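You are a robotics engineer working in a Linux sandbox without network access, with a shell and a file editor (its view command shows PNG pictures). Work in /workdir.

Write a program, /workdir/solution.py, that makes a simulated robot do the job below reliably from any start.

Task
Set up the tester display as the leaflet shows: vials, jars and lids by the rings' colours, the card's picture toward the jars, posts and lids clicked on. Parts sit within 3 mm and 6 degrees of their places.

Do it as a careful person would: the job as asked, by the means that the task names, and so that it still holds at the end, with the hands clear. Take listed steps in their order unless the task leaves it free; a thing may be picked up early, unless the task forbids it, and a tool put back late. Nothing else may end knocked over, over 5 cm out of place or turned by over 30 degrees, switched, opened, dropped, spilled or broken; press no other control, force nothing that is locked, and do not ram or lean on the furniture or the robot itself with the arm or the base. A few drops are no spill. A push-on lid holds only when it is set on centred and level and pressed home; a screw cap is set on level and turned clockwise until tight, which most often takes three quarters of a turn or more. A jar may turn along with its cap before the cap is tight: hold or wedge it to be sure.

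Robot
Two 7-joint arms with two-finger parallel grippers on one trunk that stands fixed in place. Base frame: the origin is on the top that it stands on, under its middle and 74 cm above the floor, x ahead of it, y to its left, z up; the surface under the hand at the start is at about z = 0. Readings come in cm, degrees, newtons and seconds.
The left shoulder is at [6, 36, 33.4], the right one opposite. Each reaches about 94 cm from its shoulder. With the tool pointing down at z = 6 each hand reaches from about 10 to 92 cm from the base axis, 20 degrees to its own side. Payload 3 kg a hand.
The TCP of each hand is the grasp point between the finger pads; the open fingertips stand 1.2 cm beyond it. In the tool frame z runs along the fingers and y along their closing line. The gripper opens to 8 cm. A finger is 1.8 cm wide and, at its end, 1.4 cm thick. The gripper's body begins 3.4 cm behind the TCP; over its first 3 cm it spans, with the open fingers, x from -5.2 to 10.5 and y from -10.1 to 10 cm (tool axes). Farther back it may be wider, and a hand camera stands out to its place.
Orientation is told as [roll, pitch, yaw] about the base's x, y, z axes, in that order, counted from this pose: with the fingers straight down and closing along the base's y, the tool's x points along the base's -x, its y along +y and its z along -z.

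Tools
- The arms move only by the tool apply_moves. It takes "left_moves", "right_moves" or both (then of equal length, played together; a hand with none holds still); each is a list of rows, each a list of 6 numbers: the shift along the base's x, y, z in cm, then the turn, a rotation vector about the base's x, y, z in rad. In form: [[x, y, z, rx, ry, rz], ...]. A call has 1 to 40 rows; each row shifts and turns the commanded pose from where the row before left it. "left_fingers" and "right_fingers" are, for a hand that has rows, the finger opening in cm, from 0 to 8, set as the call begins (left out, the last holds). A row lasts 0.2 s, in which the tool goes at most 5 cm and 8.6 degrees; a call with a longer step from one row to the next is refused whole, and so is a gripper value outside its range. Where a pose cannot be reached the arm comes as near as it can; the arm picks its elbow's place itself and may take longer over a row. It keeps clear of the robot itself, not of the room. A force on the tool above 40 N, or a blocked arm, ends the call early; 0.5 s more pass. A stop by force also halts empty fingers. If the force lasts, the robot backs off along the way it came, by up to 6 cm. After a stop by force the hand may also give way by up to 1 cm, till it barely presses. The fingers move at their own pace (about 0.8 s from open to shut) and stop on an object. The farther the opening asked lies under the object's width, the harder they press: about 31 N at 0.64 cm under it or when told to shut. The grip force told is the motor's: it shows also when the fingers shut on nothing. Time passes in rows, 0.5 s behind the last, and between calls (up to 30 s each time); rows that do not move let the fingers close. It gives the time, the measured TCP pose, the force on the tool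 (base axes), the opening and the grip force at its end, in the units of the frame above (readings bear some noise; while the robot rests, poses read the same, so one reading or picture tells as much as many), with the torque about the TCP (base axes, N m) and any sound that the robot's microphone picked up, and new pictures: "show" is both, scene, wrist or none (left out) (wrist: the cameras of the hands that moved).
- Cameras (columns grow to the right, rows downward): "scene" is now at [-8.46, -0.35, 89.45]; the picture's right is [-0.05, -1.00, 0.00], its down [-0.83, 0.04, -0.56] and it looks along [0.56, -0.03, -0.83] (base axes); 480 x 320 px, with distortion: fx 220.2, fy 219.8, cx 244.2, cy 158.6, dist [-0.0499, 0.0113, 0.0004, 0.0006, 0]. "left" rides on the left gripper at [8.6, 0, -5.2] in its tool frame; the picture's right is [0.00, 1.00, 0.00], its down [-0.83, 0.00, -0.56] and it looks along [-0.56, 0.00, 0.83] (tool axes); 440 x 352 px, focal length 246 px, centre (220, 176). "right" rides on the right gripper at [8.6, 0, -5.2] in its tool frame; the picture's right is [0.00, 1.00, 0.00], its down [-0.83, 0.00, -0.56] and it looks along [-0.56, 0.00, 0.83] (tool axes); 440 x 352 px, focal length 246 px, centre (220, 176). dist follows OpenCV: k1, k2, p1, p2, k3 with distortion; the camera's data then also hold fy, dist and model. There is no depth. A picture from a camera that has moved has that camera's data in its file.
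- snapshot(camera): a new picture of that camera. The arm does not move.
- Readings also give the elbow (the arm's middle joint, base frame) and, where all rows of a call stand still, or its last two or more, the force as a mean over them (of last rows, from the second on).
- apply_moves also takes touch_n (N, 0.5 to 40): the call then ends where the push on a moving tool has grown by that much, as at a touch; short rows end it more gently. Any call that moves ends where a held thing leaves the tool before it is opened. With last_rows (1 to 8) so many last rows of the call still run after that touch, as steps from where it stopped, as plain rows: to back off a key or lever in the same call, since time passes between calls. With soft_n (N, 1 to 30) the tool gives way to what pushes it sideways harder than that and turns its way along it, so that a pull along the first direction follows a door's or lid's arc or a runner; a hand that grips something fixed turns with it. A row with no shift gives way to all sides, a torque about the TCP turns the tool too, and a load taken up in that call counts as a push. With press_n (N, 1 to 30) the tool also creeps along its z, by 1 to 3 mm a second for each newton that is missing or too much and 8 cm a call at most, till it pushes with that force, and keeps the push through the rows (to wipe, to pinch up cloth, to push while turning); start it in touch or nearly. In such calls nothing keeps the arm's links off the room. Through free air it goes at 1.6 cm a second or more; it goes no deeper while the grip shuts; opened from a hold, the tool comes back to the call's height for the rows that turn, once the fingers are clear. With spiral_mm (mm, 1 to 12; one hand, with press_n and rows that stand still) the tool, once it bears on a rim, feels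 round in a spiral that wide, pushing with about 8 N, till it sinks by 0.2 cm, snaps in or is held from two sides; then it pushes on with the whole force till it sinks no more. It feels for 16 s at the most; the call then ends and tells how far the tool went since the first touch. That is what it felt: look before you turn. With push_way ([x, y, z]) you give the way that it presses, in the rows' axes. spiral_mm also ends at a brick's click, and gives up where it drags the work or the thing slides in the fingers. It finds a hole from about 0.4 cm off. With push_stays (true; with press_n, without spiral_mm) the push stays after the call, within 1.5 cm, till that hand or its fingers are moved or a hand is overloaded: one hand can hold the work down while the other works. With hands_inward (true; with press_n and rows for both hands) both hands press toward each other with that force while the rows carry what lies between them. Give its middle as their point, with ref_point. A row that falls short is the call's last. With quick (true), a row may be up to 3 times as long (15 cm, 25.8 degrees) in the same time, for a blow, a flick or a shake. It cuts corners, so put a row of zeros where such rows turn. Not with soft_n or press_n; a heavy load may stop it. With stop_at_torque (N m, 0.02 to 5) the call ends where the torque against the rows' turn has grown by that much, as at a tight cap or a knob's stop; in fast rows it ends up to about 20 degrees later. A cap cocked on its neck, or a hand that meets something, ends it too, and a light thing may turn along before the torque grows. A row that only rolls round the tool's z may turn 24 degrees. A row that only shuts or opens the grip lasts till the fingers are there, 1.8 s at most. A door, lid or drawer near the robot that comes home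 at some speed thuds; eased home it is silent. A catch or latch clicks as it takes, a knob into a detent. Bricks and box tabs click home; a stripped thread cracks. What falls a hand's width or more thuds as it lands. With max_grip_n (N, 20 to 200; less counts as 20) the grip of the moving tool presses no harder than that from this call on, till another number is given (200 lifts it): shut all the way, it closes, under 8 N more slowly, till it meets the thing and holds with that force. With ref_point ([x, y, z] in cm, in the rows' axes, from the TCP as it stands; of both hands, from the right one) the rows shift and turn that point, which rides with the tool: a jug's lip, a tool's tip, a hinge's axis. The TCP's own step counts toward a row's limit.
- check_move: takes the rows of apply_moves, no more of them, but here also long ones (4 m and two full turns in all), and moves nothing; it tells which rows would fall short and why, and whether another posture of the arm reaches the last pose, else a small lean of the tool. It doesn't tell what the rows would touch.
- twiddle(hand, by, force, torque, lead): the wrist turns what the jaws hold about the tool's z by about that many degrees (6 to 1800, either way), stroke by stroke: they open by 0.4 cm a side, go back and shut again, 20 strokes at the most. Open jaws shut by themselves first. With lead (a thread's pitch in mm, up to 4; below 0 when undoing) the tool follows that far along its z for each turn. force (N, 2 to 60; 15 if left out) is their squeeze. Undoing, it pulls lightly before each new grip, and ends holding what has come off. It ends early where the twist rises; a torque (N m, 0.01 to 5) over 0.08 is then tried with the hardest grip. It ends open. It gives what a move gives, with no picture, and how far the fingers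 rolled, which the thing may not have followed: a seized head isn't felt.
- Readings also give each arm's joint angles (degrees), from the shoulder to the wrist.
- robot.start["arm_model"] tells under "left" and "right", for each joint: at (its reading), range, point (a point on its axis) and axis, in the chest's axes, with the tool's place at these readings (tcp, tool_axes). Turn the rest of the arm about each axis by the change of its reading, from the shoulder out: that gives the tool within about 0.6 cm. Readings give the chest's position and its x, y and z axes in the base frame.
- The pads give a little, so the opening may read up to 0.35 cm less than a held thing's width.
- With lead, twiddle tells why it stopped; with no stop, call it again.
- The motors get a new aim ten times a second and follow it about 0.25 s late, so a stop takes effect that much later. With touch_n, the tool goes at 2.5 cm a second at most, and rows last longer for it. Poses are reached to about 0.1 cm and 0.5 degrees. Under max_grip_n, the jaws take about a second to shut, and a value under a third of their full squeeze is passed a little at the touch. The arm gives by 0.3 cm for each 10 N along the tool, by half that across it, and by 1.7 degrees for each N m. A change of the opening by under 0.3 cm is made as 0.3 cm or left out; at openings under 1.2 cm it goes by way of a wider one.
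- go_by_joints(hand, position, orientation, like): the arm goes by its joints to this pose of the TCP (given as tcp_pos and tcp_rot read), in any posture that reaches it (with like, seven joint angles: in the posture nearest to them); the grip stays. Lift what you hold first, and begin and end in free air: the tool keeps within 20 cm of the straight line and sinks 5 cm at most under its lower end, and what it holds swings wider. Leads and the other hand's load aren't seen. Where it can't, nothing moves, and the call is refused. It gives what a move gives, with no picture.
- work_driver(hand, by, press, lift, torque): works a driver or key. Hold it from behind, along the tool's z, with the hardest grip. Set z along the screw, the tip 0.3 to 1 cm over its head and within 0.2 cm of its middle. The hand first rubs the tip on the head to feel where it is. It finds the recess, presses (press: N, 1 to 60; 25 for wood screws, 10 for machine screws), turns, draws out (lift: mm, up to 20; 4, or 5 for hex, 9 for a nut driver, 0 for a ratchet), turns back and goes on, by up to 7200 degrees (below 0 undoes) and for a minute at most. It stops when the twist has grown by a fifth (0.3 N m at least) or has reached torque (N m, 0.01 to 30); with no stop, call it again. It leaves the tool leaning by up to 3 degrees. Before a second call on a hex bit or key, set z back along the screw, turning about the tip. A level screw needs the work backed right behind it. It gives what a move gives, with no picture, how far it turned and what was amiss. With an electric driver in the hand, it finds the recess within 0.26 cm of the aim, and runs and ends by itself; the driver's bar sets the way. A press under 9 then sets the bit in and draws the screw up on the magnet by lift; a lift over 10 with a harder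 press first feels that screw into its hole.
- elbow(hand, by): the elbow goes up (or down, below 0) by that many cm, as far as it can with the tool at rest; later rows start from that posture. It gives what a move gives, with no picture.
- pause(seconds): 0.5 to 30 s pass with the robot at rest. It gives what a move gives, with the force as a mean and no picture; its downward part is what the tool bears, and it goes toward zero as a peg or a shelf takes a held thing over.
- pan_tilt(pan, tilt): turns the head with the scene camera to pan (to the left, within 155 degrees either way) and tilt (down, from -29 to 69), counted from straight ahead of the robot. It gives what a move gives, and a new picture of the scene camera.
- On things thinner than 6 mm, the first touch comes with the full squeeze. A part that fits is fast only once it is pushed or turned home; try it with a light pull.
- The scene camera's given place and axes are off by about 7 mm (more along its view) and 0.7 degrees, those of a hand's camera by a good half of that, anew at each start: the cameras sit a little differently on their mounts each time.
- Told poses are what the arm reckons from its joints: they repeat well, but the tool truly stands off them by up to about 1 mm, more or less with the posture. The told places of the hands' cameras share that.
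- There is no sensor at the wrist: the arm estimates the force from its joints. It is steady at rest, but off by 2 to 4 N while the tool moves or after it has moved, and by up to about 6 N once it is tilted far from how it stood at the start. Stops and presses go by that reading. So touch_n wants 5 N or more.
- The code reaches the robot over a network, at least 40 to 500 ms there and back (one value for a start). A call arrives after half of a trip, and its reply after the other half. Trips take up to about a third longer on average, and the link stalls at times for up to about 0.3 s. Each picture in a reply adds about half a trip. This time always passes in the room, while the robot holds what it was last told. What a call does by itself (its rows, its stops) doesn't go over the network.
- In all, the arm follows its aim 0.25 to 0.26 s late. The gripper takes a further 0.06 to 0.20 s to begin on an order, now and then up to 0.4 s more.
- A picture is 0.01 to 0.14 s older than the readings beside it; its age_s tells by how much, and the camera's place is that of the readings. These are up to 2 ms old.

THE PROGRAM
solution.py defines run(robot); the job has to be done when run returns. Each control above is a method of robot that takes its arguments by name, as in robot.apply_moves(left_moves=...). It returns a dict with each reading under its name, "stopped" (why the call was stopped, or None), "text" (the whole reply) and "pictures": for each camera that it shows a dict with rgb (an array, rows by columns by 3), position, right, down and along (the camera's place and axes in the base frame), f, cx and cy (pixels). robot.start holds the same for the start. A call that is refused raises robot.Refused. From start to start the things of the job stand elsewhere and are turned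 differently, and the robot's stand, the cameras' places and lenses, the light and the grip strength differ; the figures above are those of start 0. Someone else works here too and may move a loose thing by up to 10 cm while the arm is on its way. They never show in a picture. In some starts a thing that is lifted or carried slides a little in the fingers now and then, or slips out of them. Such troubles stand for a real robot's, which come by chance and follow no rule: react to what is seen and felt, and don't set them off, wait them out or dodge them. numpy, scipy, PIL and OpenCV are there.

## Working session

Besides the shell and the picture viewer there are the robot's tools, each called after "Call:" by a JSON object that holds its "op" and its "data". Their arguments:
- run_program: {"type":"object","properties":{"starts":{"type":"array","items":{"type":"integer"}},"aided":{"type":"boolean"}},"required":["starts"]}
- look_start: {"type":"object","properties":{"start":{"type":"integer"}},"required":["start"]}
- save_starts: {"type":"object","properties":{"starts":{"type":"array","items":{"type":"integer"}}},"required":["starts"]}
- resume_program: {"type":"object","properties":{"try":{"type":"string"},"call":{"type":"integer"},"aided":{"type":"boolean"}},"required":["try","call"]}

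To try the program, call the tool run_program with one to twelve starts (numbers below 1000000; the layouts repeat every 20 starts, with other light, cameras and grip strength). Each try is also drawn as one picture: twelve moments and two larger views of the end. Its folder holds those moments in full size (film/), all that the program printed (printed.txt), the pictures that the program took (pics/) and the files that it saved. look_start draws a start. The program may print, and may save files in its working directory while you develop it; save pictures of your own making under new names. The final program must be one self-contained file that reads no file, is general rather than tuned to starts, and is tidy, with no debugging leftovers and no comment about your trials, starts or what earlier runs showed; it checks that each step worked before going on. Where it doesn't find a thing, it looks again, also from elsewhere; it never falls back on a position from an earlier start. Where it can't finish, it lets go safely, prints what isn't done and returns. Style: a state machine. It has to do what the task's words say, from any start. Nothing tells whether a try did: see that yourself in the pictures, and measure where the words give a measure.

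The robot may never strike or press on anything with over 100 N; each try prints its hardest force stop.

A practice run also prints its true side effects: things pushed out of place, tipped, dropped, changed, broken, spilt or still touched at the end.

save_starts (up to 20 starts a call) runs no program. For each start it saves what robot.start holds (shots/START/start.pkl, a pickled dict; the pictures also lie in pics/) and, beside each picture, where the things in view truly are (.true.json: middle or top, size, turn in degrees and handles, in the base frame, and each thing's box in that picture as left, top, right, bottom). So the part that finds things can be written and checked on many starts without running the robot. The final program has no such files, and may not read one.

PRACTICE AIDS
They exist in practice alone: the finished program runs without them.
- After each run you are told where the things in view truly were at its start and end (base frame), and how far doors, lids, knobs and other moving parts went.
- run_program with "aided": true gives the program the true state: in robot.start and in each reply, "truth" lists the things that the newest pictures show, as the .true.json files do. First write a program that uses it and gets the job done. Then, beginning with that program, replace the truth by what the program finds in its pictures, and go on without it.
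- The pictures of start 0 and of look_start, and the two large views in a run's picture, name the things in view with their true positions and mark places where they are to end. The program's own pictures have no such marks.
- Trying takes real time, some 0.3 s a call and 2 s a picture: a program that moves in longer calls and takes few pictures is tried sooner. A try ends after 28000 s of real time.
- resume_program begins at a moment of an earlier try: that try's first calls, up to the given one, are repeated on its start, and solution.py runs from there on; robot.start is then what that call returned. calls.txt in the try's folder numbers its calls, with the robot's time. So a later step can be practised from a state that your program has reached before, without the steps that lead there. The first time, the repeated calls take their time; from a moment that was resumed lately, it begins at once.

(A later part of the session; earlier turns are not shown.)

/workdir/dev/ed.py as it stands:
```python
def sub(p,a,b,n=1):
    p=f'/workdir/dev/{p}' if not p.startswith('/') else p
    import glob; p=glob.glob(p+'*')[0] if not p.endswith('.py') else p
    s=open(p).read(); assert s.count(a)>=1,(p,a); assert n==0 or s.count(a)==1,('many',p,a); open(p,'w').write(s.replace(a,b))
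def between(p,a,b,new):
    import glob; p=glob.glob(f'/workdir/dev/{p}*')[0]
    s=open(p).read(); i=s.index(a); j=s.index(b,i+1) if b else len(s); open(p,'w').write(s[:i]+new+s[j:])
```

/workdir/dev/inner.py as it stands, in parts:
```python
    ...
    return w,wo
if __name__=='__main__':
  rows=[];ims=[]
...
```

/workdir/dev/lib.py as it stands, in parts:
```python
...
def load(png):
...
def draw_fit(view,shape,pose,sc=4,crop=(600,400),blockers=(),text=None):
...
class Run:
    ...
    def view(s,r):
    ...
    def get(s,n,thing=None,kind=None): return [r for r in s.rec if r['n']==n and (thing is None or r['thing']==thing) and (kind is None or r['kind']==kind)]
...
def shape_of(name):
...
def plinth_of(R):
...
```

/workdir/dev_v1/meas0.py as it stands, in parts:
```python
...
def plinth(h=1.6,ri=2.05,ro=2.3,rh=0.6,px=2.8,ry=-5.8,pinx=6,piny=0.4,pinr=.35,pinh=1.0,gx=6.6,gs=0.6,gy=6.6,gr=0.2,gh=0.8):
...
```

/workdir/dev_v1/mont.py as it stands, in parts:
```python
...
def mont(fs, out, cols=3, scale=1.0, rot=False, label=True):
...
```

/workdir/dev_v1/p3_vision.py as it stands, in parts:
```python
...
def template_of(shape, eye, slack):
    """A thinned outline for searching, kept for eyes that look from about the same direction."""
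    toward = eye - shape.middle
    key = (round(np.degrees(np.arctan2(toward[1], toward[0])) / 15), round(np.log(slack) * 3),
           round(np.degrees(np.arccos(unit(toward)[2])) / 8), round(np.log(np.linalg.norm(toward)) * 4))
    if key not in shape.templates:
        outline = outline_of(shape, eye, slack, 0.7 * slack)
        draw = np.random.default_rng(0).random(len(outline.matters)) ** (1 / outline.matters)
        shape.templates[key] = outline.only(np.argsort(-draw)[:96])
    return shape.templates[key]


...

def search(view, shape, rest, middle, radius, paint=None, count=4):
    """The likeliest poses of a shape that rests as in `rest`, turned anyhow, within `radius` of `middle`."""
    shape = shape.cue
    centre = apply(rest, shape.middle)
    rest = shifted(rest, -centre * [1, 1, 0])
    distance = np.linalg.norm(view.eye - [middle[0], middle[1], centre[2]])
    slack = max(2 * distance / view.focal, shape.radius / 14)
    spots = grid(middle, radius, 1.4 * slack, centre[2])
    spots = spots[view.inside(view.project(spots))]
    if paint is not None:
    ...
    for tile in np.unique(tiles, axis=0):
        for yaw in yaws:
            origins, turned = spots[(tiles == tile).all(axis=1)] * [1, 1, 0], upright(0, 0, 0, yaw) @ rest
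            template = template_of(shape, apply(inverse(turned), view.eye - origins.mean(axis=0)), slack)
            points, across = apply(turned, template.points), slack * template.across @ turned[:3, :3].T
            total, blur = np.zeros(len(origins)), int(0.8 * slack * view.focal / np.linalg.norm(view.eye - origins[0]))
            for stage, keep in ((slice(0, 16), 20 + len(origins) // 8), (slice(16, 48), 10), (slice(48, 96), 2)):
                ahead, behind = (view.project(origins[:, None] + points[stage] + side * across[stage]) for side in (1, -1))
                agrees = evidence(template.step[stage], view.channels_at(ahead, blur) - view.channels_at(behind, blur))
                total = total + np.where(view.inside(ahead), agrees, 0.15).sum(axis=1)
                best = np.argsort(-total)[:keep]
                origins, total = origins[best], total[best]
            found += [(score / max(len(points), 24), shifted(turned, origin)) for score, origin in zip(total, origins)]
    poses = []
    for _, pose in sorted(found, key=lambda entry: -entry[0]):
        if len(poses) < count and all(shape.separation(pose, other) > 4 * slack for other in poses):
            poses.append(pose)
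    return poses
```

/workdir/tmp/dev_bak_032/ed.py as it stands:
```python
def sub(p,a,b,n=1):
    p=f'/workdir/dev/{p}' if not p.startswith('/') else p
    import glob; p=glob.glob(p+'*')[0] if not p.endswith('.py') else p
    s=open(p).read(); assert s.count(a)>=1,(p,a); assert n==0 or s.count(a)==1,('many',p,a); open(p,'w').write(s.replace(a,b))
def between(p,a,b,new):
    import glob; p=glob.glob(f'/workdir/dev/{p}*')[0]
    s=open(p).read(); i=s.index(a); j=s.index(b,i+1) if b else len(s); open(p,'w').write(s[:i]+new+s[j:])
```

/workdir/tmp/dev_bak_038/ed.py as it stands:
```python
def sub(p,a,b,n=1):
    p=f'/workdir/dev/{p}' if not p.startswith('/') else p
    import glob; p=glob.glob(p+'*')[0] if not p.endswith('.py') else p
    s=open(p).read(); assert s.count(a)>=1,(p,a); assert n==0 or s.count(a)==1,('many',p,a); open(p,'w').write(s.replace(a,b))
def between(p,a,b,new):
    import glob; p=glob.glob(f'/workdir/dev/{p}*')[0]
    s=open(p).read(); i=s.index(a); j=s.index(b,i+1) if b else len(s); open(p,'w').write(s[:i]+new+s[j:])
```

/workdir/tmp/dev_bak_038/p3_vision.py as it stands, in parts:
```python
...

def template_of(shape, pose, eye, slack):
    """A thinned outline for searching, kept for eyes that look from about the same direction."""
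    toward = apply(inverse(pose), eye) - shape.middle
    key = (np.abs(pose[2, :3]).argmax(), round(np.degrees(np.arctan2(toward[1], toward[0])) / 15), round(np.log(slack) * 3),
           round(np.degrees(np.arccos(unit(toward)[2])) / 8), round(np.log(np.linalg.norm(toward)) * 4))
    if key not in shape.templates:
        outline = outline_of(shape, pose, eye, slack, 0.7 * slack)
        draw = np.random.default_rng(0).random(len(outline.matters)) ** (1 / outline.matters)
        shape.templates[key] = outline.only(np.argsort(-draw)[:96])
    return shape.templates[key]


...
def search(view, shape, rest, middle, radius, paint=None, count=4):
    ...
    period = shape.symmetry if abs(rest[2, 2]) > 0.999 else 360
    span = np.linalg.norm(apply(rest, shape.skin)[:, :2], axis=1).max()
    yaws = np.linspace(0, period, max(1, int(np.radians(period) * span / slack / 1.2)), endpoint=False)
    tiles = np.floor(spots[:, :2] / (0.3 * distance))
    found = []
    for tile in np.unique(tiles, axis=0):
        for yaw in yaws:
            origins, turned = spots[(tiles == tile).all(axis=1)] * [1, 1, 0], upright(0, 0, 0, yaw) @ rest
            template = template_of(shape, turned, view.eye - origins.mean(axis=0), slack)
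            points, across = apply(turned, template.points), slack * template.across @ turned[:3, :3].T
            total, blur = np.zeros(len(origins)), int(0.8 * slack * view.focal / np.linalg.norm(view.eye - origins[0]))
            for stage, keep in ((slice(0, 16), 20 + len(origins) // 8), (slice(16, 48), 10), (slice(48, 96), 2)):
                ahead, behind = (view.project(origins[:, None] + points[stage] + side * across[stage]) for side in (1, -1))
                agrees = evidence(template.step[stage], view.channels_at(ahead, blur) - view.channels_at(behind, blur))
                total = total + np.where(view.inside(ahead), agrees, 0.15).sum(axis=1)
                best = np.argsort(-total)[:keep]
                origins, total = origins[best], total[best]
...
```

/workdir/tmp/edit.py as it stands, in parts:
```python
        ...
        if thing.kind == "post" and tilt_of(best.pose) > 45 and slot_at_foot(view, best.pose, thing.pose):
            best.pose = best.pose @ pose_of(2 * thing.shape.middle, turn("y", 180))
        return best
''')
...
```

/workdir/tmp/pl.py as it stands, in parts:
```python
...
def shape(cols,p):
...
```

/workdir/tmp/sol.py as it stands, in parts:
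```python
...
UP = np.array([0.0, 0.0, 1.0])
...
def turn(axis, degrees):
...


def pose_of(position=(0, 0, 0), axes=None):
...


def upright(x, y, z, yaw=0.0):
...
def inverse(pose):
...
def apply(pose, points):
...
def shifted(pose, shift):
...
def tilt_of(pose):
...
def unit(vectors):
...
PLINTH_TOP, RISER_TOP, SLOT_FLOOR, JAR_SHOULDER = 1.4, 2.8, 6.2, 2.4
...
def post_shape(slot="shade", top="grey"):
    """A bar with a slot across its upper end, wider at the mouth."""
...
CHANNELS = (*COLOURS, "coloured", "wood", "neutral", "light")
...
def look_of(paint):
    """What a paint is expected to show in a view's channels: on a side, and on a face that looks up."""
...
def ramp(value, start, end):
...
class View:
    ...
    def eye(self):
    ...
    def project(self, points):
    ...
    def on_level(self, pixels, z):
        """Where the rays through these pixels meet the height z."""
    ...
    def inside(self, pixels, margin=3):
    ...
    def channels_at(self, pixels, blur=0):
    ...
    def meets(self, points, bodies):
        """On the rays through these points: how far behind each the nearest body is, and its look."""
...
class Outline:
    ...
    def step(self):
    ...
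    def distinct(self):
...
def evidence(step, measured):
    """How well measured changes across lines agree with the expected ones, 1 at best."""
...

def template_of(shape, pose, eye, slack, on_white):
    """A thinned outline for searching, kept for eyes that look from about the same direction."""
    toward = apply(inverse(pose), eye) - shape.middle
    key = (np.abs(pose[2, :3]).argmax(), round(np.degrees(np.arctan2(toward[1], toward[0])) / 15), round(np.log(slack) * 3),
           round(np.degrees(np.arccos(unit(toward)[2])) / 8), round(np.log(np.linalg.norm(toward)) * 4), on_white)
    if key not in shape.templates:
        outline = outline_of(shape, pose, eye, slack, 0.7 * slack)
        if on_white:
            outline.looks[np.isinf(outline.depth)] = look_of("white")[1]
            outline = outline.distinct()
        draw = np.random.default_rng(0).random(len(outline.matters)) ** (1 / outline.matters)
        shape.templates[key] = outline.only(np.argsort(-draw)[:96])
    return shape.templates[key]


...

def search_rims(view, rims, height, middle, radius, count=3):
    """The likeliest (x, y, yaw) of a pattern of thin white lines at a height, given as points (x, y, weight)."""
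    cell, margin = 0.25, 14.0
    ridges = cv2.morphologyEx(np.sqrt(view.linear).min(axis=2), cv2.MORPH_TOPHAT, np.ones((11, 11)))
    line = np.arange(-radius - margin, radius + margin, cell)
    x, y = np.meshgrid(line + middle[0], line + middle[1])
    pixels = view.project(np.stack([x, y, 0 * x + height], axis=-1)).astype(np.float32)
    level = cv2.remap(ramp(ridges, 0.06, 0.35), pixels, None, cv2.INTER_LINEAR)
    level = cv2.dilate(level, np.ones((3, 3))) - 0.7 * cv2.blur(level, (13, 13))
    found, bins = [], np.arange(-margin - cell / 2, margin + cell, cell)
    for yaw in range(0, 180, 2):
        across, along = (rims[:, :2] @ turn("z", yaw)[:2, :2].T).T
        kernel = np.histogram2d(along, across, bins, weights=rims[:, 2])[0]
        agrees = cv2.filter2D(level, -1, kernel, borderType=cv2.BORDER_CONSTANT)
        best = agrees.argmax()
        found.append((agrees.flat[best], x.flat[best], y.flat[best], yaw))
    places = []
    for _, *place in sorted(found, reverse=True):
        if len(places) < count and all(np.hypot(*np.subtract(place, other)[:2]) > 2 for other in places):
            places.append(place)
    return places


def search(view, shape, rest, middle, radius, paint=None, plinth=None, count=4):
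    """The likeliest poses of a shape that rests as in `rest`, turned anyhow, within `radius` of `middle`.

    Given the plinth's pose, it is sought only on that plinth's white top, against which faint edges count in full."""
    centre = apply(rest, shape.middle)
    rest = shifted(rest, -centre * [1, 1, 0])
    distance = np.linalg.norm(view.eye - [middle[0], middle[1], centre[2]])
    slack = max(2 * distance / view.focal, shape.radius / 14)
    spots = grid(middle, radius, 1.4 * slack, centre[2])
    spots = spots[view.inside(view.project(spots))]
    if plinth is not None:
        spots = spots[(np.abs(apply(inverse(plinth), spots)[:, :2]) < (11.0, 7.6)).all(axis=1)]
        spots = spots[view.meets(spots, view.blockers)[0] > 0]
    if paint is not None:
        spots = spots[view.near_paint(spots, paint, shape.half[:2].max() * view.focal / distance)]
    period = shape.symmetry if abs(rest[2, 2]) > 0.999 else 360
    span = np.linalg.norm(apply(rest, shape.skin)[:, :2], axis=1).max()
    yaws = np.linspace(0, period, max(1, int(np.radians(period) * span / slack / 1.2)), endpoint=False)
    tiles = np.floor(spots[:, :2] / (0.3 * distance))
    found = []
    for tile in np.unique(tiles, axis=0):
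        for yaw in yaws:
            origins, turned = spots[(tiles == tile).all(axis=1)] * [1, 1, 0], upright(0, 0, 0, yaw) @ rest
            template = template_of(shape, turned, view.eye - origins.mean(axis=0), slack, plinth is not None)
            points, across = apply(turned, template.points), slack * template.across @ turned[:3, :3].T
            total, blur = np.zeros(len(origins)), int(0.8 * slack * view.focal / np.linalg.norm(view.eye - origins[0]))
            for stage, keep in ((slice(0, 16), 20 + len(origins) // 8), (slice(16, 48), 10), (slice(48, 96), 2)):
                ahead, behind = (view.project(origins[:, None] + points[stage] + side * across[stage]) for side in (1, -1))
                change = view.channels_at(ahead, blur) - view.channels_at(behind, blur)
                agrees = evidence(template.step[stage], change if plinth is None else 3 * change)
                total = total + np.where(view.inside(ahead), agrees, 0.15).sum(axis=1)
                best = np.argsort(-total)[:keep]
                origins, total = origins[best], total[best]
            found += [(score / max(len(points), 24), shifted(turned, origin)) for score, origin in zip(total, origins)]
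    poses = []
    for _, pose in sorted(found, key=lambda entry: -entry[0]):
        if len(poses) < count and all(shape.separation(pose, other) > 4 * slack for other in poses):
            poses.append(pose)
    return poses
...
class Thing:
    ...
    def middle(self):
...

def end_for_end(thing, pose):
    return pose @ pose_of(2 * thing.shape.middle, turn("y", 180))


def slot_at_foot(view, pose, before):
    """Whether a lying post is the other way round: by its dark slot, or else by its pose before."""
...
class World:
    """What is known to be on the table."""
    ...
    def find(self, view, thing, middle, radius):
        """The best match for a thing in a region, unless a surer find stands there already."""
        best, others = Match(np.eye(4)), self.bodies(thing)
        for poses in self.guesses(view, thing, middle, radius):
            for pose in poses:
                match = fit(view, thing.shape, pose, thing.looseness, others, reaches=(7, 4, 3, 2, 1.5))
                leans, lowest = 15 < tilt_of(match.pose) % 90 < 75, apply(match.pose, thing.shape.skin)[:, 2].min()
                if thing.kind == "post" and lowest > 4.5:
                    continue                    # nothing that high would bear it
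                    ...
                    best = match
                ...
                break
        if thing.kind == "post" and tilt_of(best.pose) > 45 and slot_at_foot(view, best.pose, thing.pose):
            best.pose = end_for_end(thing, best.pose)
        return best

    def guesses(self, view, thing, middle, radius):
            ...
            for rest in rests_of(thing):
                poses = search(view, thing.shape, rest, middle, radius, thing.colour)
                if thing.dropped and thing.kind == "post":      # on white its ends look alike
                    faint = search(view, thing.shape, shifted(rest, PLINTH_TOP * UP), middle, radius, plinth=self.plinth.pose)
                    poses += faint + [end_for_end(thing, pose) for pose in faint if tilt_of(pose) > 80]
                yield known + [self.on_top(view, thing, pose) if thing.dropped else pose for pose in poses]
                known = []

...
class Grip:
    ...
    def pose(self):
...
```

View /workdir/tmp/a.png

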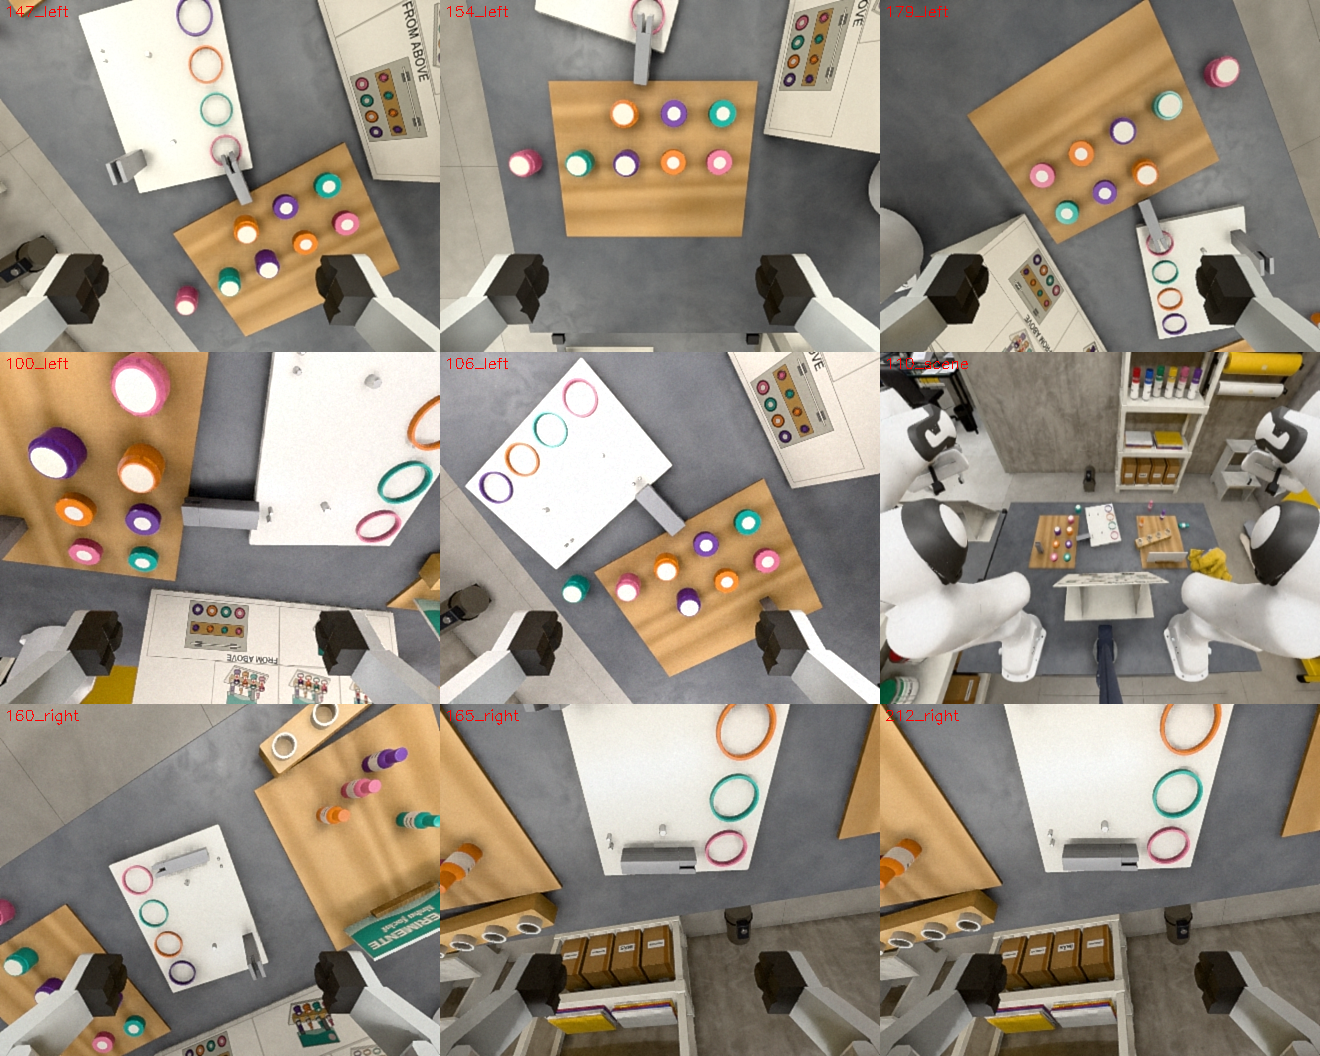

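```bash
cd /workdir/dev && cp -r /workdir/dev /workdir/tmp/dev_bak_044 && cat > e1.py <<'EOF'
from ed import *
sub('p3','''def template_of(shape, pose, eye, slack, on_white):''','''def template_of(shape, pose, eye, slack):''')
sub('p3','''round(np.log(np.linalg.norm(toward)) * 4), on_white)''','''round(np.log(np.linalg.norm(toward)) * 4))''')
sub('p3','''        if on_white:
            outline.looks[np.isinf(outline.depth)] = look_of("white")[1]
            outline = outline.distinct()
''','')
sub('p3','''def search(view, shape, rest, middle, radius, paint=None, plinth=None, count=4):
    """The likeliest poses of a shape that rests as in `rest`, turned anyhow, within `radius` of `middle`.

    Given the plinth's pose, it is sought only on that plinth's white top, against which faint edges count in full."""''',
'''def search(view, shape, rest, middle, radius, paint=None, count=4):
    """The likeliest poses of a shape that rests as in `rest`, turned anyhow, within `radius` of `middle`."""''')
sub('p3','''    if plinth is not None:
        spots = spots[(np.abs(apply(inverse(plinth), spots)[:, :2]) < (11.0, 7.6)).all(axis=1)]
        spots = spots[view.meets(spots, view.blockers)[0] > 0]
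''','')
sub('p3','''view.eye - origins.mean(axis=0), slack, plinth is not None)''','''view.eye - origins.mean(axis=0), slack)''')
sub('p3','''                change = view.channels_at(ahead, blur) - view.channels_at(behind, blur)
                agrees = evidence(template.step[stage], change if plinth is None else 3 * change)
''','''                agrees = evidence(template.step[stage], view.channels_at(ahead, blur) - view.channels_at(behind, blur))
''')
sub('p3','''        found.append((agrees.flat[best], x.flat[best], y.flat[best], yaw))
    places = []
    for _, *place in sorted(found, reverse=True):
        if len(places) < count and all(np.hypot(*np.subtract(place, other)[:2]) > 2 for other in places):
            places.append(place)
    return places
''','''        found.append((agrees.flat[best], x.flat[best], y.flat[best], yaw))
    return best_places(found, count)


def search_faces(view, length, width, height, middle, radius, count=3):
    """The likeliest (x, y, yaw) of a plain grey face at a height, whatever lies around it."""
    cell, found = 0.2, []
    line = np.arange(-radius - length / 2, radius + length / 2, cell)
    level = np.stack([*np.meshgrid(line, line), np.zeros((len(line), len(line)))], axis=-1)
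    long, wide = round(length / 2 / cell), round(width / 2 / cell)
    for yaw in range(0, 180, 5):
        points = apply(upright(*middle[:2], height, yaw), level)
        pixels = view.project(points)
        seen = view.channels_at(pixels)[..., CHANNELS.index("neutral"):]
        across, along = (ramp(np.abs(np.gradient(seen, axis=axis)).sum(axis=2), 0.02, 0.08) for axis in (0, 1))
        sides = cv2.blur(cv2.dilate(across, np.ones((2, 1))), (2 * long - 1, 1))
        ends = cv2.blur(cv2.dilate(along, np.ones((1, 3))), (1, 2 * wide - 1))
        plain = cv2.blur(seen[..., 0] * (1 - np.maximum(across, along)) * view.inside(pixels), (2 * long - 5, 2 * wide - 5))
        agrees = plain * np.roll(sides, wide, 0) * np.roll(sides, -wide, 0) * (np.roll(ends, long, 1) + np.roll(ends, -long, 1))
        best = agrees.argmax()
        found.append((agrees.flat[best], *points.reshape(-1, 3)[best, :2], yaw))
    return best_places(found, count)
''')
sub('p3','''def search_rims(view, rims''','''def best_places(found, count):
    """Of (score, x, y, yaw), the best few that are apart from each other."""
    places = []
    for _, *place in sorted(found, reverse=True):
        if len(places) < count and all(np.hypot(*np.subtract(place, other)[:2]) > 2 for other in places):
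            places.append(place)
    return places


def search_rims(view, rims''')
sub('p5','''                if thing.dropped and thing.kind == "post":      # on white its ends look alike
                    faint = search(view, thing.shape, shifted(rest, PLINTH_TOP * UP), middle, radius, plinth=self.plinth.pose)
                    poses += faint + [end_for_end(thing, pose) for pose in faint if tilt_of(pose) > 80]
''','')
EOF
python3 e1.py; cat > set2.py <<'EOF'
from lib import *
S=pickle.load(open('/workdir/tmp/drops.pkl','rb'))
# lying cases: (run, first call, rough middle xy)
C=[('025_start27',78,None),('026_start21',123,None),('026_start23',76,None),('026_start27',97,None),('029_start54',75,None),('042_start91',83,(48.3,-2.6,2.7)),
   ('044_start13',72,None),('044_start16',129,None),('044_start24',118,None),('044_start5',111,None),('044_start5',111,(42.8,-2.2,0.9)),('044_start2',118,(49.1,17.5,2.7))]
out=[]; P=post_shape()
for name,call,mid in C:
    e=[s for s in S if s['name']==name and s['call']==call][0]; R=Run(name)
    if mid is None:
        rs=[r for r in R.rec if r['n'] in e['pics'] and r['thing']=='post' and r['q']>0.6 and tilt_of(r['pose'])>45]
        if name=='044_start24': rs=[r for r in rs if r['n']>52]
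        mid=apply(rs[0]['pose'] if name in('044_start16','044_start13') else rs[-1]['pose'],P.middle)
    mid=np.array(mid)
    for n in e['pics']:
        rs=R.get(n)
        if not rs: continue
        if name=='044_start16' and n>31: continue
        if name=='044_start13' and n>23: continue
        v=R.view(rs[0]); pts=mid+np.array([[0,0,0],[3,0,0],[-3,0,0],[0,3,0],[0,-3,0]])
        if v.inside(v.project(pts)).all() and (v.meets(pts,v.blockers)[0]>0).all() and np.linalg.norm(v.eye-mid)<50:
            out.append((name,call,n,mid))
    print(name,mid,[o[2] for o in out if o[0]==name and o[3] is mid])
pickle.dump(out,open('/workdir/tmp/lying.pkl','wb'))
EOF
python3 set2.py; cat > t3.py <<'EOF'
from lib import *
out=pickle.load(open('/workdir/tmp/lying.pkl','rb')); Rs={}
hit=0
for name,call,n,mid in out:
    R=Rs.get(name) or Rs.setdefault(name,Run(name)); v=R.view(R.get(n)[0])
    spot=v.on_level(np.array([[220.,156.]]),0)[0]; res=[]; t=time.time()
    for w,h in ((2.6,1.8),(1.8,2.6)):
        pl=search_faces(v,8.0,w,h+0.7,spot,27.0,count=6)
        want=v.on_level(v.project(mid[None]+[0,0,h/2]),h+0.7)[0]
        d=[np.hypot(x-want[0],y-want[1]) for x,y,_ in pl]
        res.append(int(np.argmin(d)) if min(d)<1.5 else None)
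    hit+=any(r is not None and r<3 for r in res)
    print(name,n,res,f'd{np.linalg.norm(v.eye-mid):.0f} {time.time()-t:.1f}s')
print(hit,len(out))
EOF
python3 t3.py
```

```text
025_start27 [52.08 13.57  1.23] [18, 20, 22, 23, 24, 25, 26]
026_start21 [46.07 34.27  1.49] [27, 28, 29, 30]
026_start23 [56.33 28.26  1.85] [18, 19, 20]
026_start27 [ 67.5  -10.47   0.84] [23, 26, 27, 28, 29, 30, 31, 32]
029_start54 [47.52 19.09  1.94] [18, 19, 20, 21]
042_start91 [48.3 -2.6  2.7] [20, 28]
044_start13 [48.46 12.43  1.35] [17, 18, 19, 21, 22, 23]
044_start16 [59.59 -6.09  2.67] [28, 29, 30, 31]
044_start24 [ 43.25 -18.13   0.91] [26, 42, 46, 54, 55, 56, 57]
044_start5 [56.17 -5.46  1.28] [24, 27, 34, 35, 36, 39, 46, 47, 48, 49, 50, 51]
044_start5 [42.8 -2.2  0.9] [24, 33, 35, 36, 47, 49, 50]
044_start2 [49.1 17.5  2.7] [26, 28, 33]
025_start27 18 [0, None] d38 0.9s
025_start27 20 [0, None] d39 0.8s
025_start27 22 [0, None] d29 0.9s
025_start27 23 [0, None] d38 0.9s
025_start27 24 [0, None] d29 0.9s
025_start27 25 [0, None] d18 0.9s
025_start27 26 [None, 0] d14 0.8s
026_start21 27 [0, None] d40 0.9s
026_start21 28 [0, None] d28 0.9s
026_start21 29 [0, None] d18 0.9s
026_start21 30 [0, 0] d14 0.9s
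026_start23 18 [0, 0] d42 0.9s
026_start23 19 [0, 0] d28 0.9s
026_start23 20 [0, 0] d22 0.9s
026_start27 23 [None, None] d45 0.9s
026_start27 26 [0, None] d28 0.9s
026_start27 27 [0, None] d18 0.9s
026_start27 28 [1, None] d14 0.9s
026_start27 29 [0, None] d38 0.9s
026_start27 30 [0, None] d28 0.9s
026_start27 31 [0, 3] d21 0.9s
026_start27 32 [0, 0] d13 0.8s
029_start54 18 [0, 0] d39 0.9s
029_start54 19 [0, 0] d26 0.9s
029_start54 20 [0, 0] d17 0.9s
029_start54 21 [3, 0] d12 0.9s
042_start91 20 [None, None] d39 0.9s
042_start91 28 [0, None] d46 0.9s
044_start13 17 [0, None] d38 0.9s
044_start13 18 [0, None] d27 0.9s
044_start13 19 [0, None] d37 0.9s
044_start13 21 [0, None] d38 0.9s
044_start13 22 [0, None] d27 0.9s
044_start13 23 [0, None] d40 0.9s
044_start16 28 [2, None] d36 0.9s
044_start16 29 [0, 1] d27 0.9s
044_start16 30 [None, 4] d36 0.9s
044_start16 31 [2, None] d19 0.9s
044_start24 26 [0, None] d37 0.9s
044_start24 42 [0, None] d38 0.9s
044_start24 46 [0, None] d43 0.9s
044_start24 54 [0, None] d27 0.9s
044_start24 55 [0, None] d39 0.9s
044_start24 56 [0, None] d18 0.9s
044_start24 57 [0, 0] d11 0.9s
044_start5 24 [2, 0] d37 0.9s
044_start5 27 [0, 0] d39 0.9s
044_start5 34 [0, 0] d41 0.9s
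044_start5 35 [1, 0] d43 0.9s
044_start5 36 [1, 0] d37 0.9s
044_start5 39 [0, 1] d39 0.9s
044_start5 46 [0, 0] d40 0.9s
044_start5 47 [1, 0] d43 0.9s
044_start5 48 [0, 1] d27 0.9s
044_start5 49 [1, 0] d38 0.9s
044_start5 50 [1, 0] d17 0.9s
044_start5 51 [0, 1] d10 0.9s
044_start5 24 [0, None] d37 0.9s
044_start5 33 [0, None] d47 0.9s
044_start5 35 [0, None] d40 0.9s
044_start5 36 [0, None] d36 0.9s
044_start5 47 [0, None] d40 0.9s
044_start5 49 [0, 4] d41 0.9s
044_start5 50 [0, None] d23 0.9s
044_start2 26 [2, 2] d36 0.9s
044_start2 28 [2, 0] d36 0.9s
044_start2 33 [None, None] d41 0.9s
63 67
```

```bash
cd /workdir/dev && cat > t4.py <<'EOF'
from lib import *
import itertools
out=pickle.load(open('/workdir/tmp/lying.pkl','rb')); Rs={}
def faces(view, length, width, height, middle, radius, lo, hi, rlo, rhi, dil, count=6):
    cell, found = 0.2, []
    line = np.arange(-radius - length / 2, radius + length / 2, cell)
    level = np.stack([*np.meshgrid(line, line), np.zeros((len(line), len(line)))], axis=-1)
    long, wide = round(length / 2 / cell), round(width / 2 / cell)
    for yaw in range(0, 180, 5):
        points = apply(upright(*middle[:2], height, yaw), level)
        pixels = view.project(points)
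        seen = view.channels_at(pixels)[..., CHANNELS.index("neutral"):]
        g = [np.abs(np.gradient(seen, axis=axis)).sum(axis=2) for axis in (0, 1)]
        across, along = (ramp(a, lo, hi) for a in g)
        sides = cv2.blur(cv2.dilate(across, np.ones((dil, 1))), (2 * long - 1, 1))
        ends = cv2.blur(cv2.dilate(along, np.ones((1, 3))), (1, 2 * wide - 1))
        plain = cv2.blur(seen[..., 0] * ramp(np.maximum(*g), rhi, rlo) * view.inside(pixels), (2 * long - 5, 2 * wide - 5))
        agrees = plain * np.roll(sides, wide, 0) * np.roll(sides, -wide, 0) * (np.roll(ends, long, 1) + np.roll(ends, -long, 1))
        best = agrees.argmax()
        found.append((agrees.flat[best], *points.reshape(-1, 3)[best, :2], yaw))
    return best_places(found, count)
V=[]
for name,call,n,mid in out:
    R=Rs.get(name) or Rs.setdefault(name,Run(name)); v=R.view(R.get(n)[0])
    if np.linalg.norm(v.eye-mid)>30: V.append((name,n,v,mid))
for par in [(0.02,0.08,0.02,0.08,2),(0.015,0.05,0.02,0.08,2),(0.015,0.05,0.02,0.08,3),(0.02,0.08,0.02,0.08,3),(0.015,0.05,0.015,0.05,3),(0.02,0.06,0.02,0.06,3)]:
    ranks=[]
    for name,n,v,mid in V:
        spot=v.on_level(np.array([[220.,156.]]),0)[0]; res=[]
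        for w,h in ((2.6,1.8),(1.8,2.6)):
            pl=faces(v,8.0,w,h+0.7,spot,27.0,*par)
            want=v.on_level(v.project(mid[None]+[0,0,h/2]),h+0.7)[0]
            d=[np.hypot(x-want[0],y-want[1]) for x,y,_ in pl]
            res.append(int(np.argmin(d)) if min(d)<1.5 else 9)
        ranks.append(min(res))
    print(par,np.bincount(ranks,minlength=10),[(V[i][0],V[i][1]) for i,r in enumerate(ranks) if r>3],flush=True)
EOF
python3 t4.py
```

```text
(0.02, 0.08, 0.02, 0.08, 2) [32  0  2  0  1  0  0  0  0  3] [('026_start27', 23), ('042_start91', 20), ('044_start16', 30), ('044_start2', 33)]
(0.015, 0.05, 0.02, 0.08, 2) [32  2  2  0  0  0  0  0  0  2] [('026_start27', 23), ('044_start2', 33)]
(0.015, 0.05, 0.02, 0.08, 3) [32  2  2  1  0  0  0  0  0  1] [('026_start27', 23)]
(0.02, 0.08, 0.02, 0.08, 3) [32  1  2  0  0  0  0  0  0  3] [('026_start27', 23), ('042_start91', 20), ('044_start2', 33)]
(0.015, 0.05, 0.015, 0.05, 3) [32  2  3  0  0  0  0  0  0  1] [('026_start27', 23)]
(0.02, 0.06, 0.02, 0.06, 3) [32  2  3  0  0  0  0  0  0  1] [('026_start27', 23)]
```

```bash
cd /workdir/dev && cat > e1.py <<'EOF'
from ed import *
between('p3','def search_faces(','def search(view','''def search_lying(view, shape, rest, middle, radius, count=3):
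    """As `search`, for a grey bar on its side. It is found by its plain upper face, whatever lies around it."""
    rest = upright(0, 0, 0, -np.degrees(np.arctan2(rest[1, 2], rest[0, 2]))) @ rest
    rest = shifted(rest, -apply(rest, shape.middle) * [1, 1, 0])
    cell, found, corner = 0.2, [], apply(rest, shape.skin).max(axis=0)
    line = np.arange(-radius - corner[0], radius + corner[0], cell)
    level = np.stack([*np.meshgrid(line, line), np.full((len(line), len(line)), corner[2])], axis=-1)
    long, wide = np.rint(corner[:2] / cell).astype(int).tolist()
    for yaw in range(0, 180, 5):
        points = apply(upright(*middle[:2], 0, yaw), level)
        pixels = view.project(points)
        seen = view.channels_at(pixels)[..., CHANNELS.index("neutral"):]
        across, along = (ramp(np.abs(np.gradient(seen, axis=axis)).sum(axis=2), 0.015, 0.05) for axis in (0, 1))
        sides = cv2.blur(cv2.dilate(across, np.ones((3, 1))), (2 * long - 1, 1))
        ends = cv2.blur(cv2.dilate(along, np.ones((1, 3))), (1, 2 * wide - 1))
        plain = cv2.blur(seen[..., 0] * (1 - np.maximum(across, along)) * view.inside(pixels), (2 * long - 5, 2 * wide - 5))
        agrees = plain * np.roll(sides, wide, 0) * np.roll(sides, -wide, 0) * (np.roll(ends, long, 1) + np.roll(ends, -long, 1))
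        best = agrees.argmax()
        found.append((agrees.flat[best], *points.reshape(-1, 3)[best, :2], yaw))
    return [upright(x, y, 0, yaw + flip) @ rest for x, y, yaw in best_places(found, count) for flip in (0, 180)]


''')
sub('p5','''                poses = search(view, thing.shape, rest, middle, radius, thing.colour)
''','''                if thing.kind == "post" and tilt_of(rest) > 80:
                    poses = search_lying(view, thing.shape, rest, middle, radius)
                else:
                    poses = search(view, thing.shape, rest, middle, radius, thing.colour)
''')
sub('p5','''            best.pose = end_for_end(thing, best.pose)
''','''            best.pose = best.pose @ pose_of(2 * thing.shape.middle, turn("y", 180))
''')
sub('p5','''def end_for_end(thing, pose):
    return pose @ pose_of(2 * thing.shape.middle, turn("y", 180))


''','')
EOF
python3 e1.py; cat > t5.py <<'EOF'
from lib import *
import sol
from multiprocessing import Pool
out=pickle.load(open('/workdir/tmp/lying.pkl','rb')); Rs={}; PL={}
def world_of(R,name,r):
    W=World([]); 
    if name not in PL: PL[name]=plinth_of(R)
    W.plinth.shape=PL[name]
    W.plinth.pose=dict(r['others'])['plinth']; W.plinth.score=1
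    for nm,p in r['others']:
        if nm=='plinth': continue
        w=nm.split(); t=Thing(w[-1],shape_of(nm),w[0] if len(w)>1 else None,W.plinth,np.eye(4),p,np.eye(6)*.01,0.9)
        loc=apply(inverse(W.plinth.pose),p[:3,3])
        t.placed= nm=='post' and abs(abs(loc[0])-7)<.6 and abs(loc[1]-7.1)<.6 and tilt_of(p)<10
        if nm=='post' and tilt_of(p)>45: continue
        W.parts.append(t)
    post=Thing('post',shape_of('post'),None,W.plinth,upright(7,7.1,1.4),upright(40,0,12),np.eye(6),0.0,dropped=True,tries=1)
    W.parts.append(post)
    return W,post
def one(e):
    name,call,n,mid=e
    R=Rs.get(name) or Rs.setdefault(name,Run(name)); r=R.get(n)[0]; v=R.view(r)
    W,post=world_of(R,name,r)
    far=np.linalg.norm(v.eye-mid)>32
    t=time.time(); m=W.find(v,post,v.on_level(np.array([[220.,156.]]),0)[0] if far else mid,27.0 if far else 12.0)
    c=apply(m.pose,post.shape.middle)
    print(name,n,f'd{np.linalg.norm(v.eye-mid):.0f}',f'q{m.quality:.2f} s{m.score:.2f}','MISS' if not m.score else ('OK' if np.linalg.norm(c-mid)<1.5 else 'OTHER'),c-mid if m.score else '',m.pose[:3,2] if m.score else '',f'{time.time()-t:.0f}s',flush=True)
    return e,m.pose,m.score
if __name__=='__main__':
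    sol.rests_of=lambda thing,f=rests_of: f(thing)[1:3]
    with Pool(2) as p: res=p.map(one,out,chunksize=8)
    pickle.dump(res,open('/workdir/tmp/lying_res.pkl','wb'))
EOF
python3 t5.py | sort -k1,1 -k2,2n
```

```text
025_start27 18 d38 q0.96 s0.96 OK [ 0.01 -0.27  0.17] [0.16 0.99 0.04] 1s
025_start27 20 d39 q0.93 s0.93 OK [ 0.12 -0.43 -0.43] [-0.18 -0.98  0.05] 1s
025_start27 22 d29 q0.63 s0.63 OK [-0.33 -0.35  0.86] [0.17 0.98 0.05] 1s
025_start27 23 d38 q0.96 s0.96 OK [-0.07 -0.38  0.63] [-0.18 -0.98  0.  ] 1s
025_start27 24 d29 q0.68 s0.68 OK [ 0.19 -0.37  0.51] [0.15 0.99 0.01] 1s
025_start27 25 d18 q0.91 s0.91 OK [-0.    0.01 -0.  ] [0.17 0.98 0.1 ] 1s
025_start27 26 d14 q0.75 s0.75 OK [ 0.16  1.06 -0.03] [0.16 0.99 0.04] 1s
026_start21 27 d40 q0.99 s0.99 OK [ 0.2   0.16 -0.26] [1.   0.03 0.02] 1s
026_start21 28 d28 q0.96 s0.96 OK [ 0.11 -0.12 -0.11] [1.   0.04 0.01] 1s
026_start21 29 d18 q0.95 s0.95 OK [ 0.13 -0.01  0.01] [-1.   -0.04  0.  ] 1s
026_start21 30 d14 q0.95 s0.95 OK [ 0.05 -0.01  0.02] [-1.   -0.04  0.  ] 0s
026_start23 18 d42 q0.97 s0.97 OK [-0.07  0.24 -0.24] [0.69 0.73 0.01] 0s
026_start23 19 d28 q1.00 s1.00 OK [-0.02  0.01 -0.05] [ 0.68  0.74 -0.  ] 0s
026_start23 20 d22 q0.85 s0.85 OK [-0.13  0.09 -0.28] [0.69 0.73 0.03] 0s
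026_start27 23 d45 q0.91 s0.91 OTHER [-8.34 33.55  0.1 ] [-0.94  0.32  0.08] 1s
026_start27 26 d28 q0.81 s0.81 OK [ 0.07 -0.21  0.06] [-0.98 -0.18  0.  ] 1s
026_start27 27 d18 q0.81 s0.81 OK [ 0.08 -0.02  0.05] [0.99 0.17 0.01] 1s
026_start27 28 d14 q0.00 s0.00 MISS   1s
026_start27 29 d38 q0.99 s0.99 OK [ 0.06 -0.03  0.16] [-0.99 -0.17  0.01] 1s
026_start27 30 d28 q0.90 s0.90 OK [ 0.06 -0.08  0.11] [-0.99 -0.17 -0.  ] 1s
026_start27 31 d21 q0.99 s0.99 OK [-0.03  0.01 -0.06] [-0.98 -0.17  0.06] 0s
026_start27 32 d13 q0.98 s0.98 OK [-0.   -0.01  0.02] [-0.98 -0.17  0.05] 1s
029_start54 18 d39 q0.92 s0.92 OK [-0.03  0.18 -0.24] [-0.35  0.94  0.02] 1s
029_start54 19 d26 q0.94 s0.94 OK [-0.57 -0.02 -0.72] [-0.34  0.94  0.02] 0s
029_start54 20 d17 q0.78 s0.78 OK [-0.05  0.03 -0.04] [-0.35  0.94  0.  ] 1s
029_start54 21 d12 q0.00 s0.00 MISS   1s
042_start91 20 d39 q0.80 s0.80 OK [ 0.15  0.04 -0.26] [ 1.   -0.02  0.02] 1s
042_start91 28 d46 q0.71 s0.71 OK [ 0.06 -0.51 -0.37] [ 1.   -0.07  0.04] 1s
044_start13 17 d38 q0.78 s0.78 OK [-0.   -0.01  0.01] [ 0.21 -0.98  0.06] 1s
044_start13 18 d27 q0.77 s0.77 OK [-0.16 -0.2   0.43] [-0.17  0.98 -0.06] 1s
044_start13 19 d37 q0.71 s0.71 OK [-0.09 -0.32  0.69] [-0.22  0.97  0.01] 1s
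044_start13 21 d38 q0.87 s0.87 OK [-0.06 -0.14  0.43] [ 0.21 -0.98  0.04] 1s
044_start13 22 d27 q0.74 s0.74 OK [-0.05 -0.2   0.49] [-0.23  0.97 -0.08] 1s
044_start13 23 d40 q0.83 s0.83 OK [-0.23 -0.07  0.16] [ 0.2  -0.98  0.09] 1s
044_start16 28 d36 q0.76 s0.76 OK [-0.    0.01 -0.03] [ 0.22  0.98 -0.  ] 1s
044_start16 29 d27 q0.98 s0.98 OK [ 0.11 -0.09  0.01] [ 0.21  0.98 -0.01] 0s
044_start16 30 d36 q0.67 s0.67 OK [ 0.03 -0.07 -0.05] [ 0.2   0.98 -0.  ] 1s
044_start16 31 d19 q0.79 s0.79 OK [0.15 0.01 0.07] [ 0.21  0.98 -0.  ] 1s
044_start2 26 d36 q0.00 s0.00 MISS   1s
044_start2 28 d36 q0.65 s0.65 OK [-0.    0.21 -0.2 ] [-0.1  -0.99  0.05] 1s
044_start2 33 d41 q0.00 s0.00 MISS   1s
044_start24 26 d37 q1.00 s1.00 OK [-0.02 -0.    0.01] [-1.   -0.06  0.02] 1s
044_start24 42 d38 q0.78 s0.78 OK [-0.08 -0.15  0.09] [-1.   -0.06  0.02] 1s
044_start24 46 d43 q0.95 s0.95 OK [-0.01  0.07  0.01] [-1.   -0.07  0.02] 1s
044_start24 54 d27 q0.85 s0.85 OK [-0.09 -0.08  0.06] [-1.   -0.05  0.  ] 1s
044_start24 55 d39 q0.89 s0.89 OK [0.05 0.04 0.06] [-1.   -0.06 -0.  ] 1s
044_start24 56 d18 q0.94 s0.94 OK [-0.01  0.   -0.03] [1.   0.06 0.01] 1s
044_start24 57 d11 q0.80 s0.80 OK [-0. -0.  0.] [1.   0.06 0.01] 1smultiprocessing.pool.RemoteTraceback: 
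"""
Traceback (most recent call last):
  File "/workdir/dev/t5.py", line 23, in one
    W,post=world_of(R,name,r)
           ~~~~~~~~^^^^^^^^^^
  File "/workdir/dev/t5.py", line 7, in world_of
    if name not in PL: PL[name]=plinth_of(R)
                                ~~~~~~~~~^^^
  File "/workdir/dev/lib.py", line 66, in plinth_of
    r=[r for r in R.rec if r['thing']=='plinth'][0]
      ~~~~~~~~~~~~~~~~~~~~~~~~~~~~~~~~~~~~~~~~~~^^^
IndexError: list index out of range
"""

The above exception was the direct cause of the following exception:

Traceback (most recent call last):
  File "/workdir/dev/t5.py", line 31, in <module>
    with Pool(2) as p: res=p.map(one,out,chunksize=8)
                           ~~~~~^^^^^^^^^^^^^^^^^^^^^
IndexError: list index out of range
```

```bash
cd /workdir/dev && sed -i 's/if name not in PL: PL\[name\]=plinth_of(R)/if name not in PL: PL[name]=plinth_of(R) if any(x["thing"]=="plinth" for x in R.rec) else plinth_shape(COLOURS)/' t5.py && python3 t5.py | sort -k1,1 -k2,2n | grep start5\  ; cat > t6.py <<'EOF'
from lib import *
res=pickle.load(open('/workdir/tmp/lying_res.pkl','rb')); ims=[]; P=post_shape()
for (name,call,n,mid),pose,s in res:
    R=Run(name); r=R.get(n)[0]
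    if r['state']!='size_up' or not s: continue
    v=R.view(r)
    toward = unit(apply(inverse(pose), v.eye) - (0, 0, 4))
    y, z = np.meshgrid(np.linspace(-0.5, 0.5, 11), (6.7, 7.1, 7.5, 1.3, 0.9, 0.5))
    side = apply(pose, np.stack([0 * y + 1.3 * np.sign(toward[0]), y, z], axis=-1))
    top, foot = v.channels_at(v.project(side))[..., CHANNELS.index("light")].min(axis=1).reshape(2, 3).mean(axis=1)
    ims.append(draw_fit(v,P,pose,3,(320,220),[],f'{name[4:]} {n} s{s:.2f} tw{toward[0]:.2f} d{foot-top:.2f}'))
mont(ims,'/workdir/tmp/a.png',4)
EOF
python3 t6.py
```

```text
044_start5 24 d37 q0.76 s0.76 OK [-0.    0.15  0.02] [-0.45 -0.89 -0.02] 1s
044_start5 24 d37 q0.76 s0.76 OTHER [13.37 -3.11  0.41] [-0.45 -0.89 -0.02] 1s
044_start5 27 d39 q0.67 s0.67 OK [ 0.17 -0.25  0.31] [-0.45 -0.89  0.02] 1s
044_start5 33 d47 q0.79 s0.78 OK [-0.49  0.23  0.59] [-0.23  0.97  0.03] 1s
044_start5 34 d41 q0.73 s0.73 OK [ 0.02 -0.18  0.03] [-0.46 -0.89 -0.02] 1s
044_start5 35 d40 q0.94 s0.94 OK [-0.02 -0.1   0.04] [ 0.21 -0.98  0.01] 2s
044_start5 35 d43 q0.94 s0.94 OTHER [-13.39   3.16  -0.34] [ 0.21 -0.98  0.01] 2s
044_start5 36 d36 q0.76 s0.76 OTHER [13.39 -3.12  0.37] [-0.45 -0.89 -0.03] 2s
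044_start5 36 d37 q0.76 s0.76 OK [ 0.02  0.14 -0.01] [-0.45 -0.89 -0.03] 1s
044_start5 39 d39 q0.70 s0.70 OK [-0.13  0.02  0.02] [-0.46 -0.89 -0.02] 1s
044_start5 46 d40 q0.75 s0.75 OK [ 0.05 -0.22  0.09] [-0.46 -0.89  0.01] 1s
044_start5 47 d40 q0.81 s0.81 OTHER [13.5  -3.23  0.52] [-0.45 -0.89 -0.01] 1s
044_start5 47 d43 q0.81 s0.81 OK [0.13 0.04 0.13] [-0.45 -0.89 -0.01] 1s
044_start5 48 d27 q0.80 s0.80 OK [ 0.   -0.04  0.06] [-0.45 -0.89  0.  ] 1s
044_start5 49 d38 q0.79 s0.79 OTHER [-13.4    3.22  -0.28] [-0.21  0.98  0.01] 1s
044_start5 49 d41 q0.79 s0.79 OK [-0.04 -0.05  0.1 ] [-0.21  0.98  0.01] 1s
044_start5 50 d17 q0.69 s0.69 OTHER [-13.19   3.33   0.06] [ 0.22 -0.97  0.01] 1s
044_start5 50 d23 q0.70 s0.70 OK [0.18 0.07 0.45] [ 0.22 -0.97  0.01] 1s
044_start5 51 d10 q0.00 s0.00 MISS   1s
```

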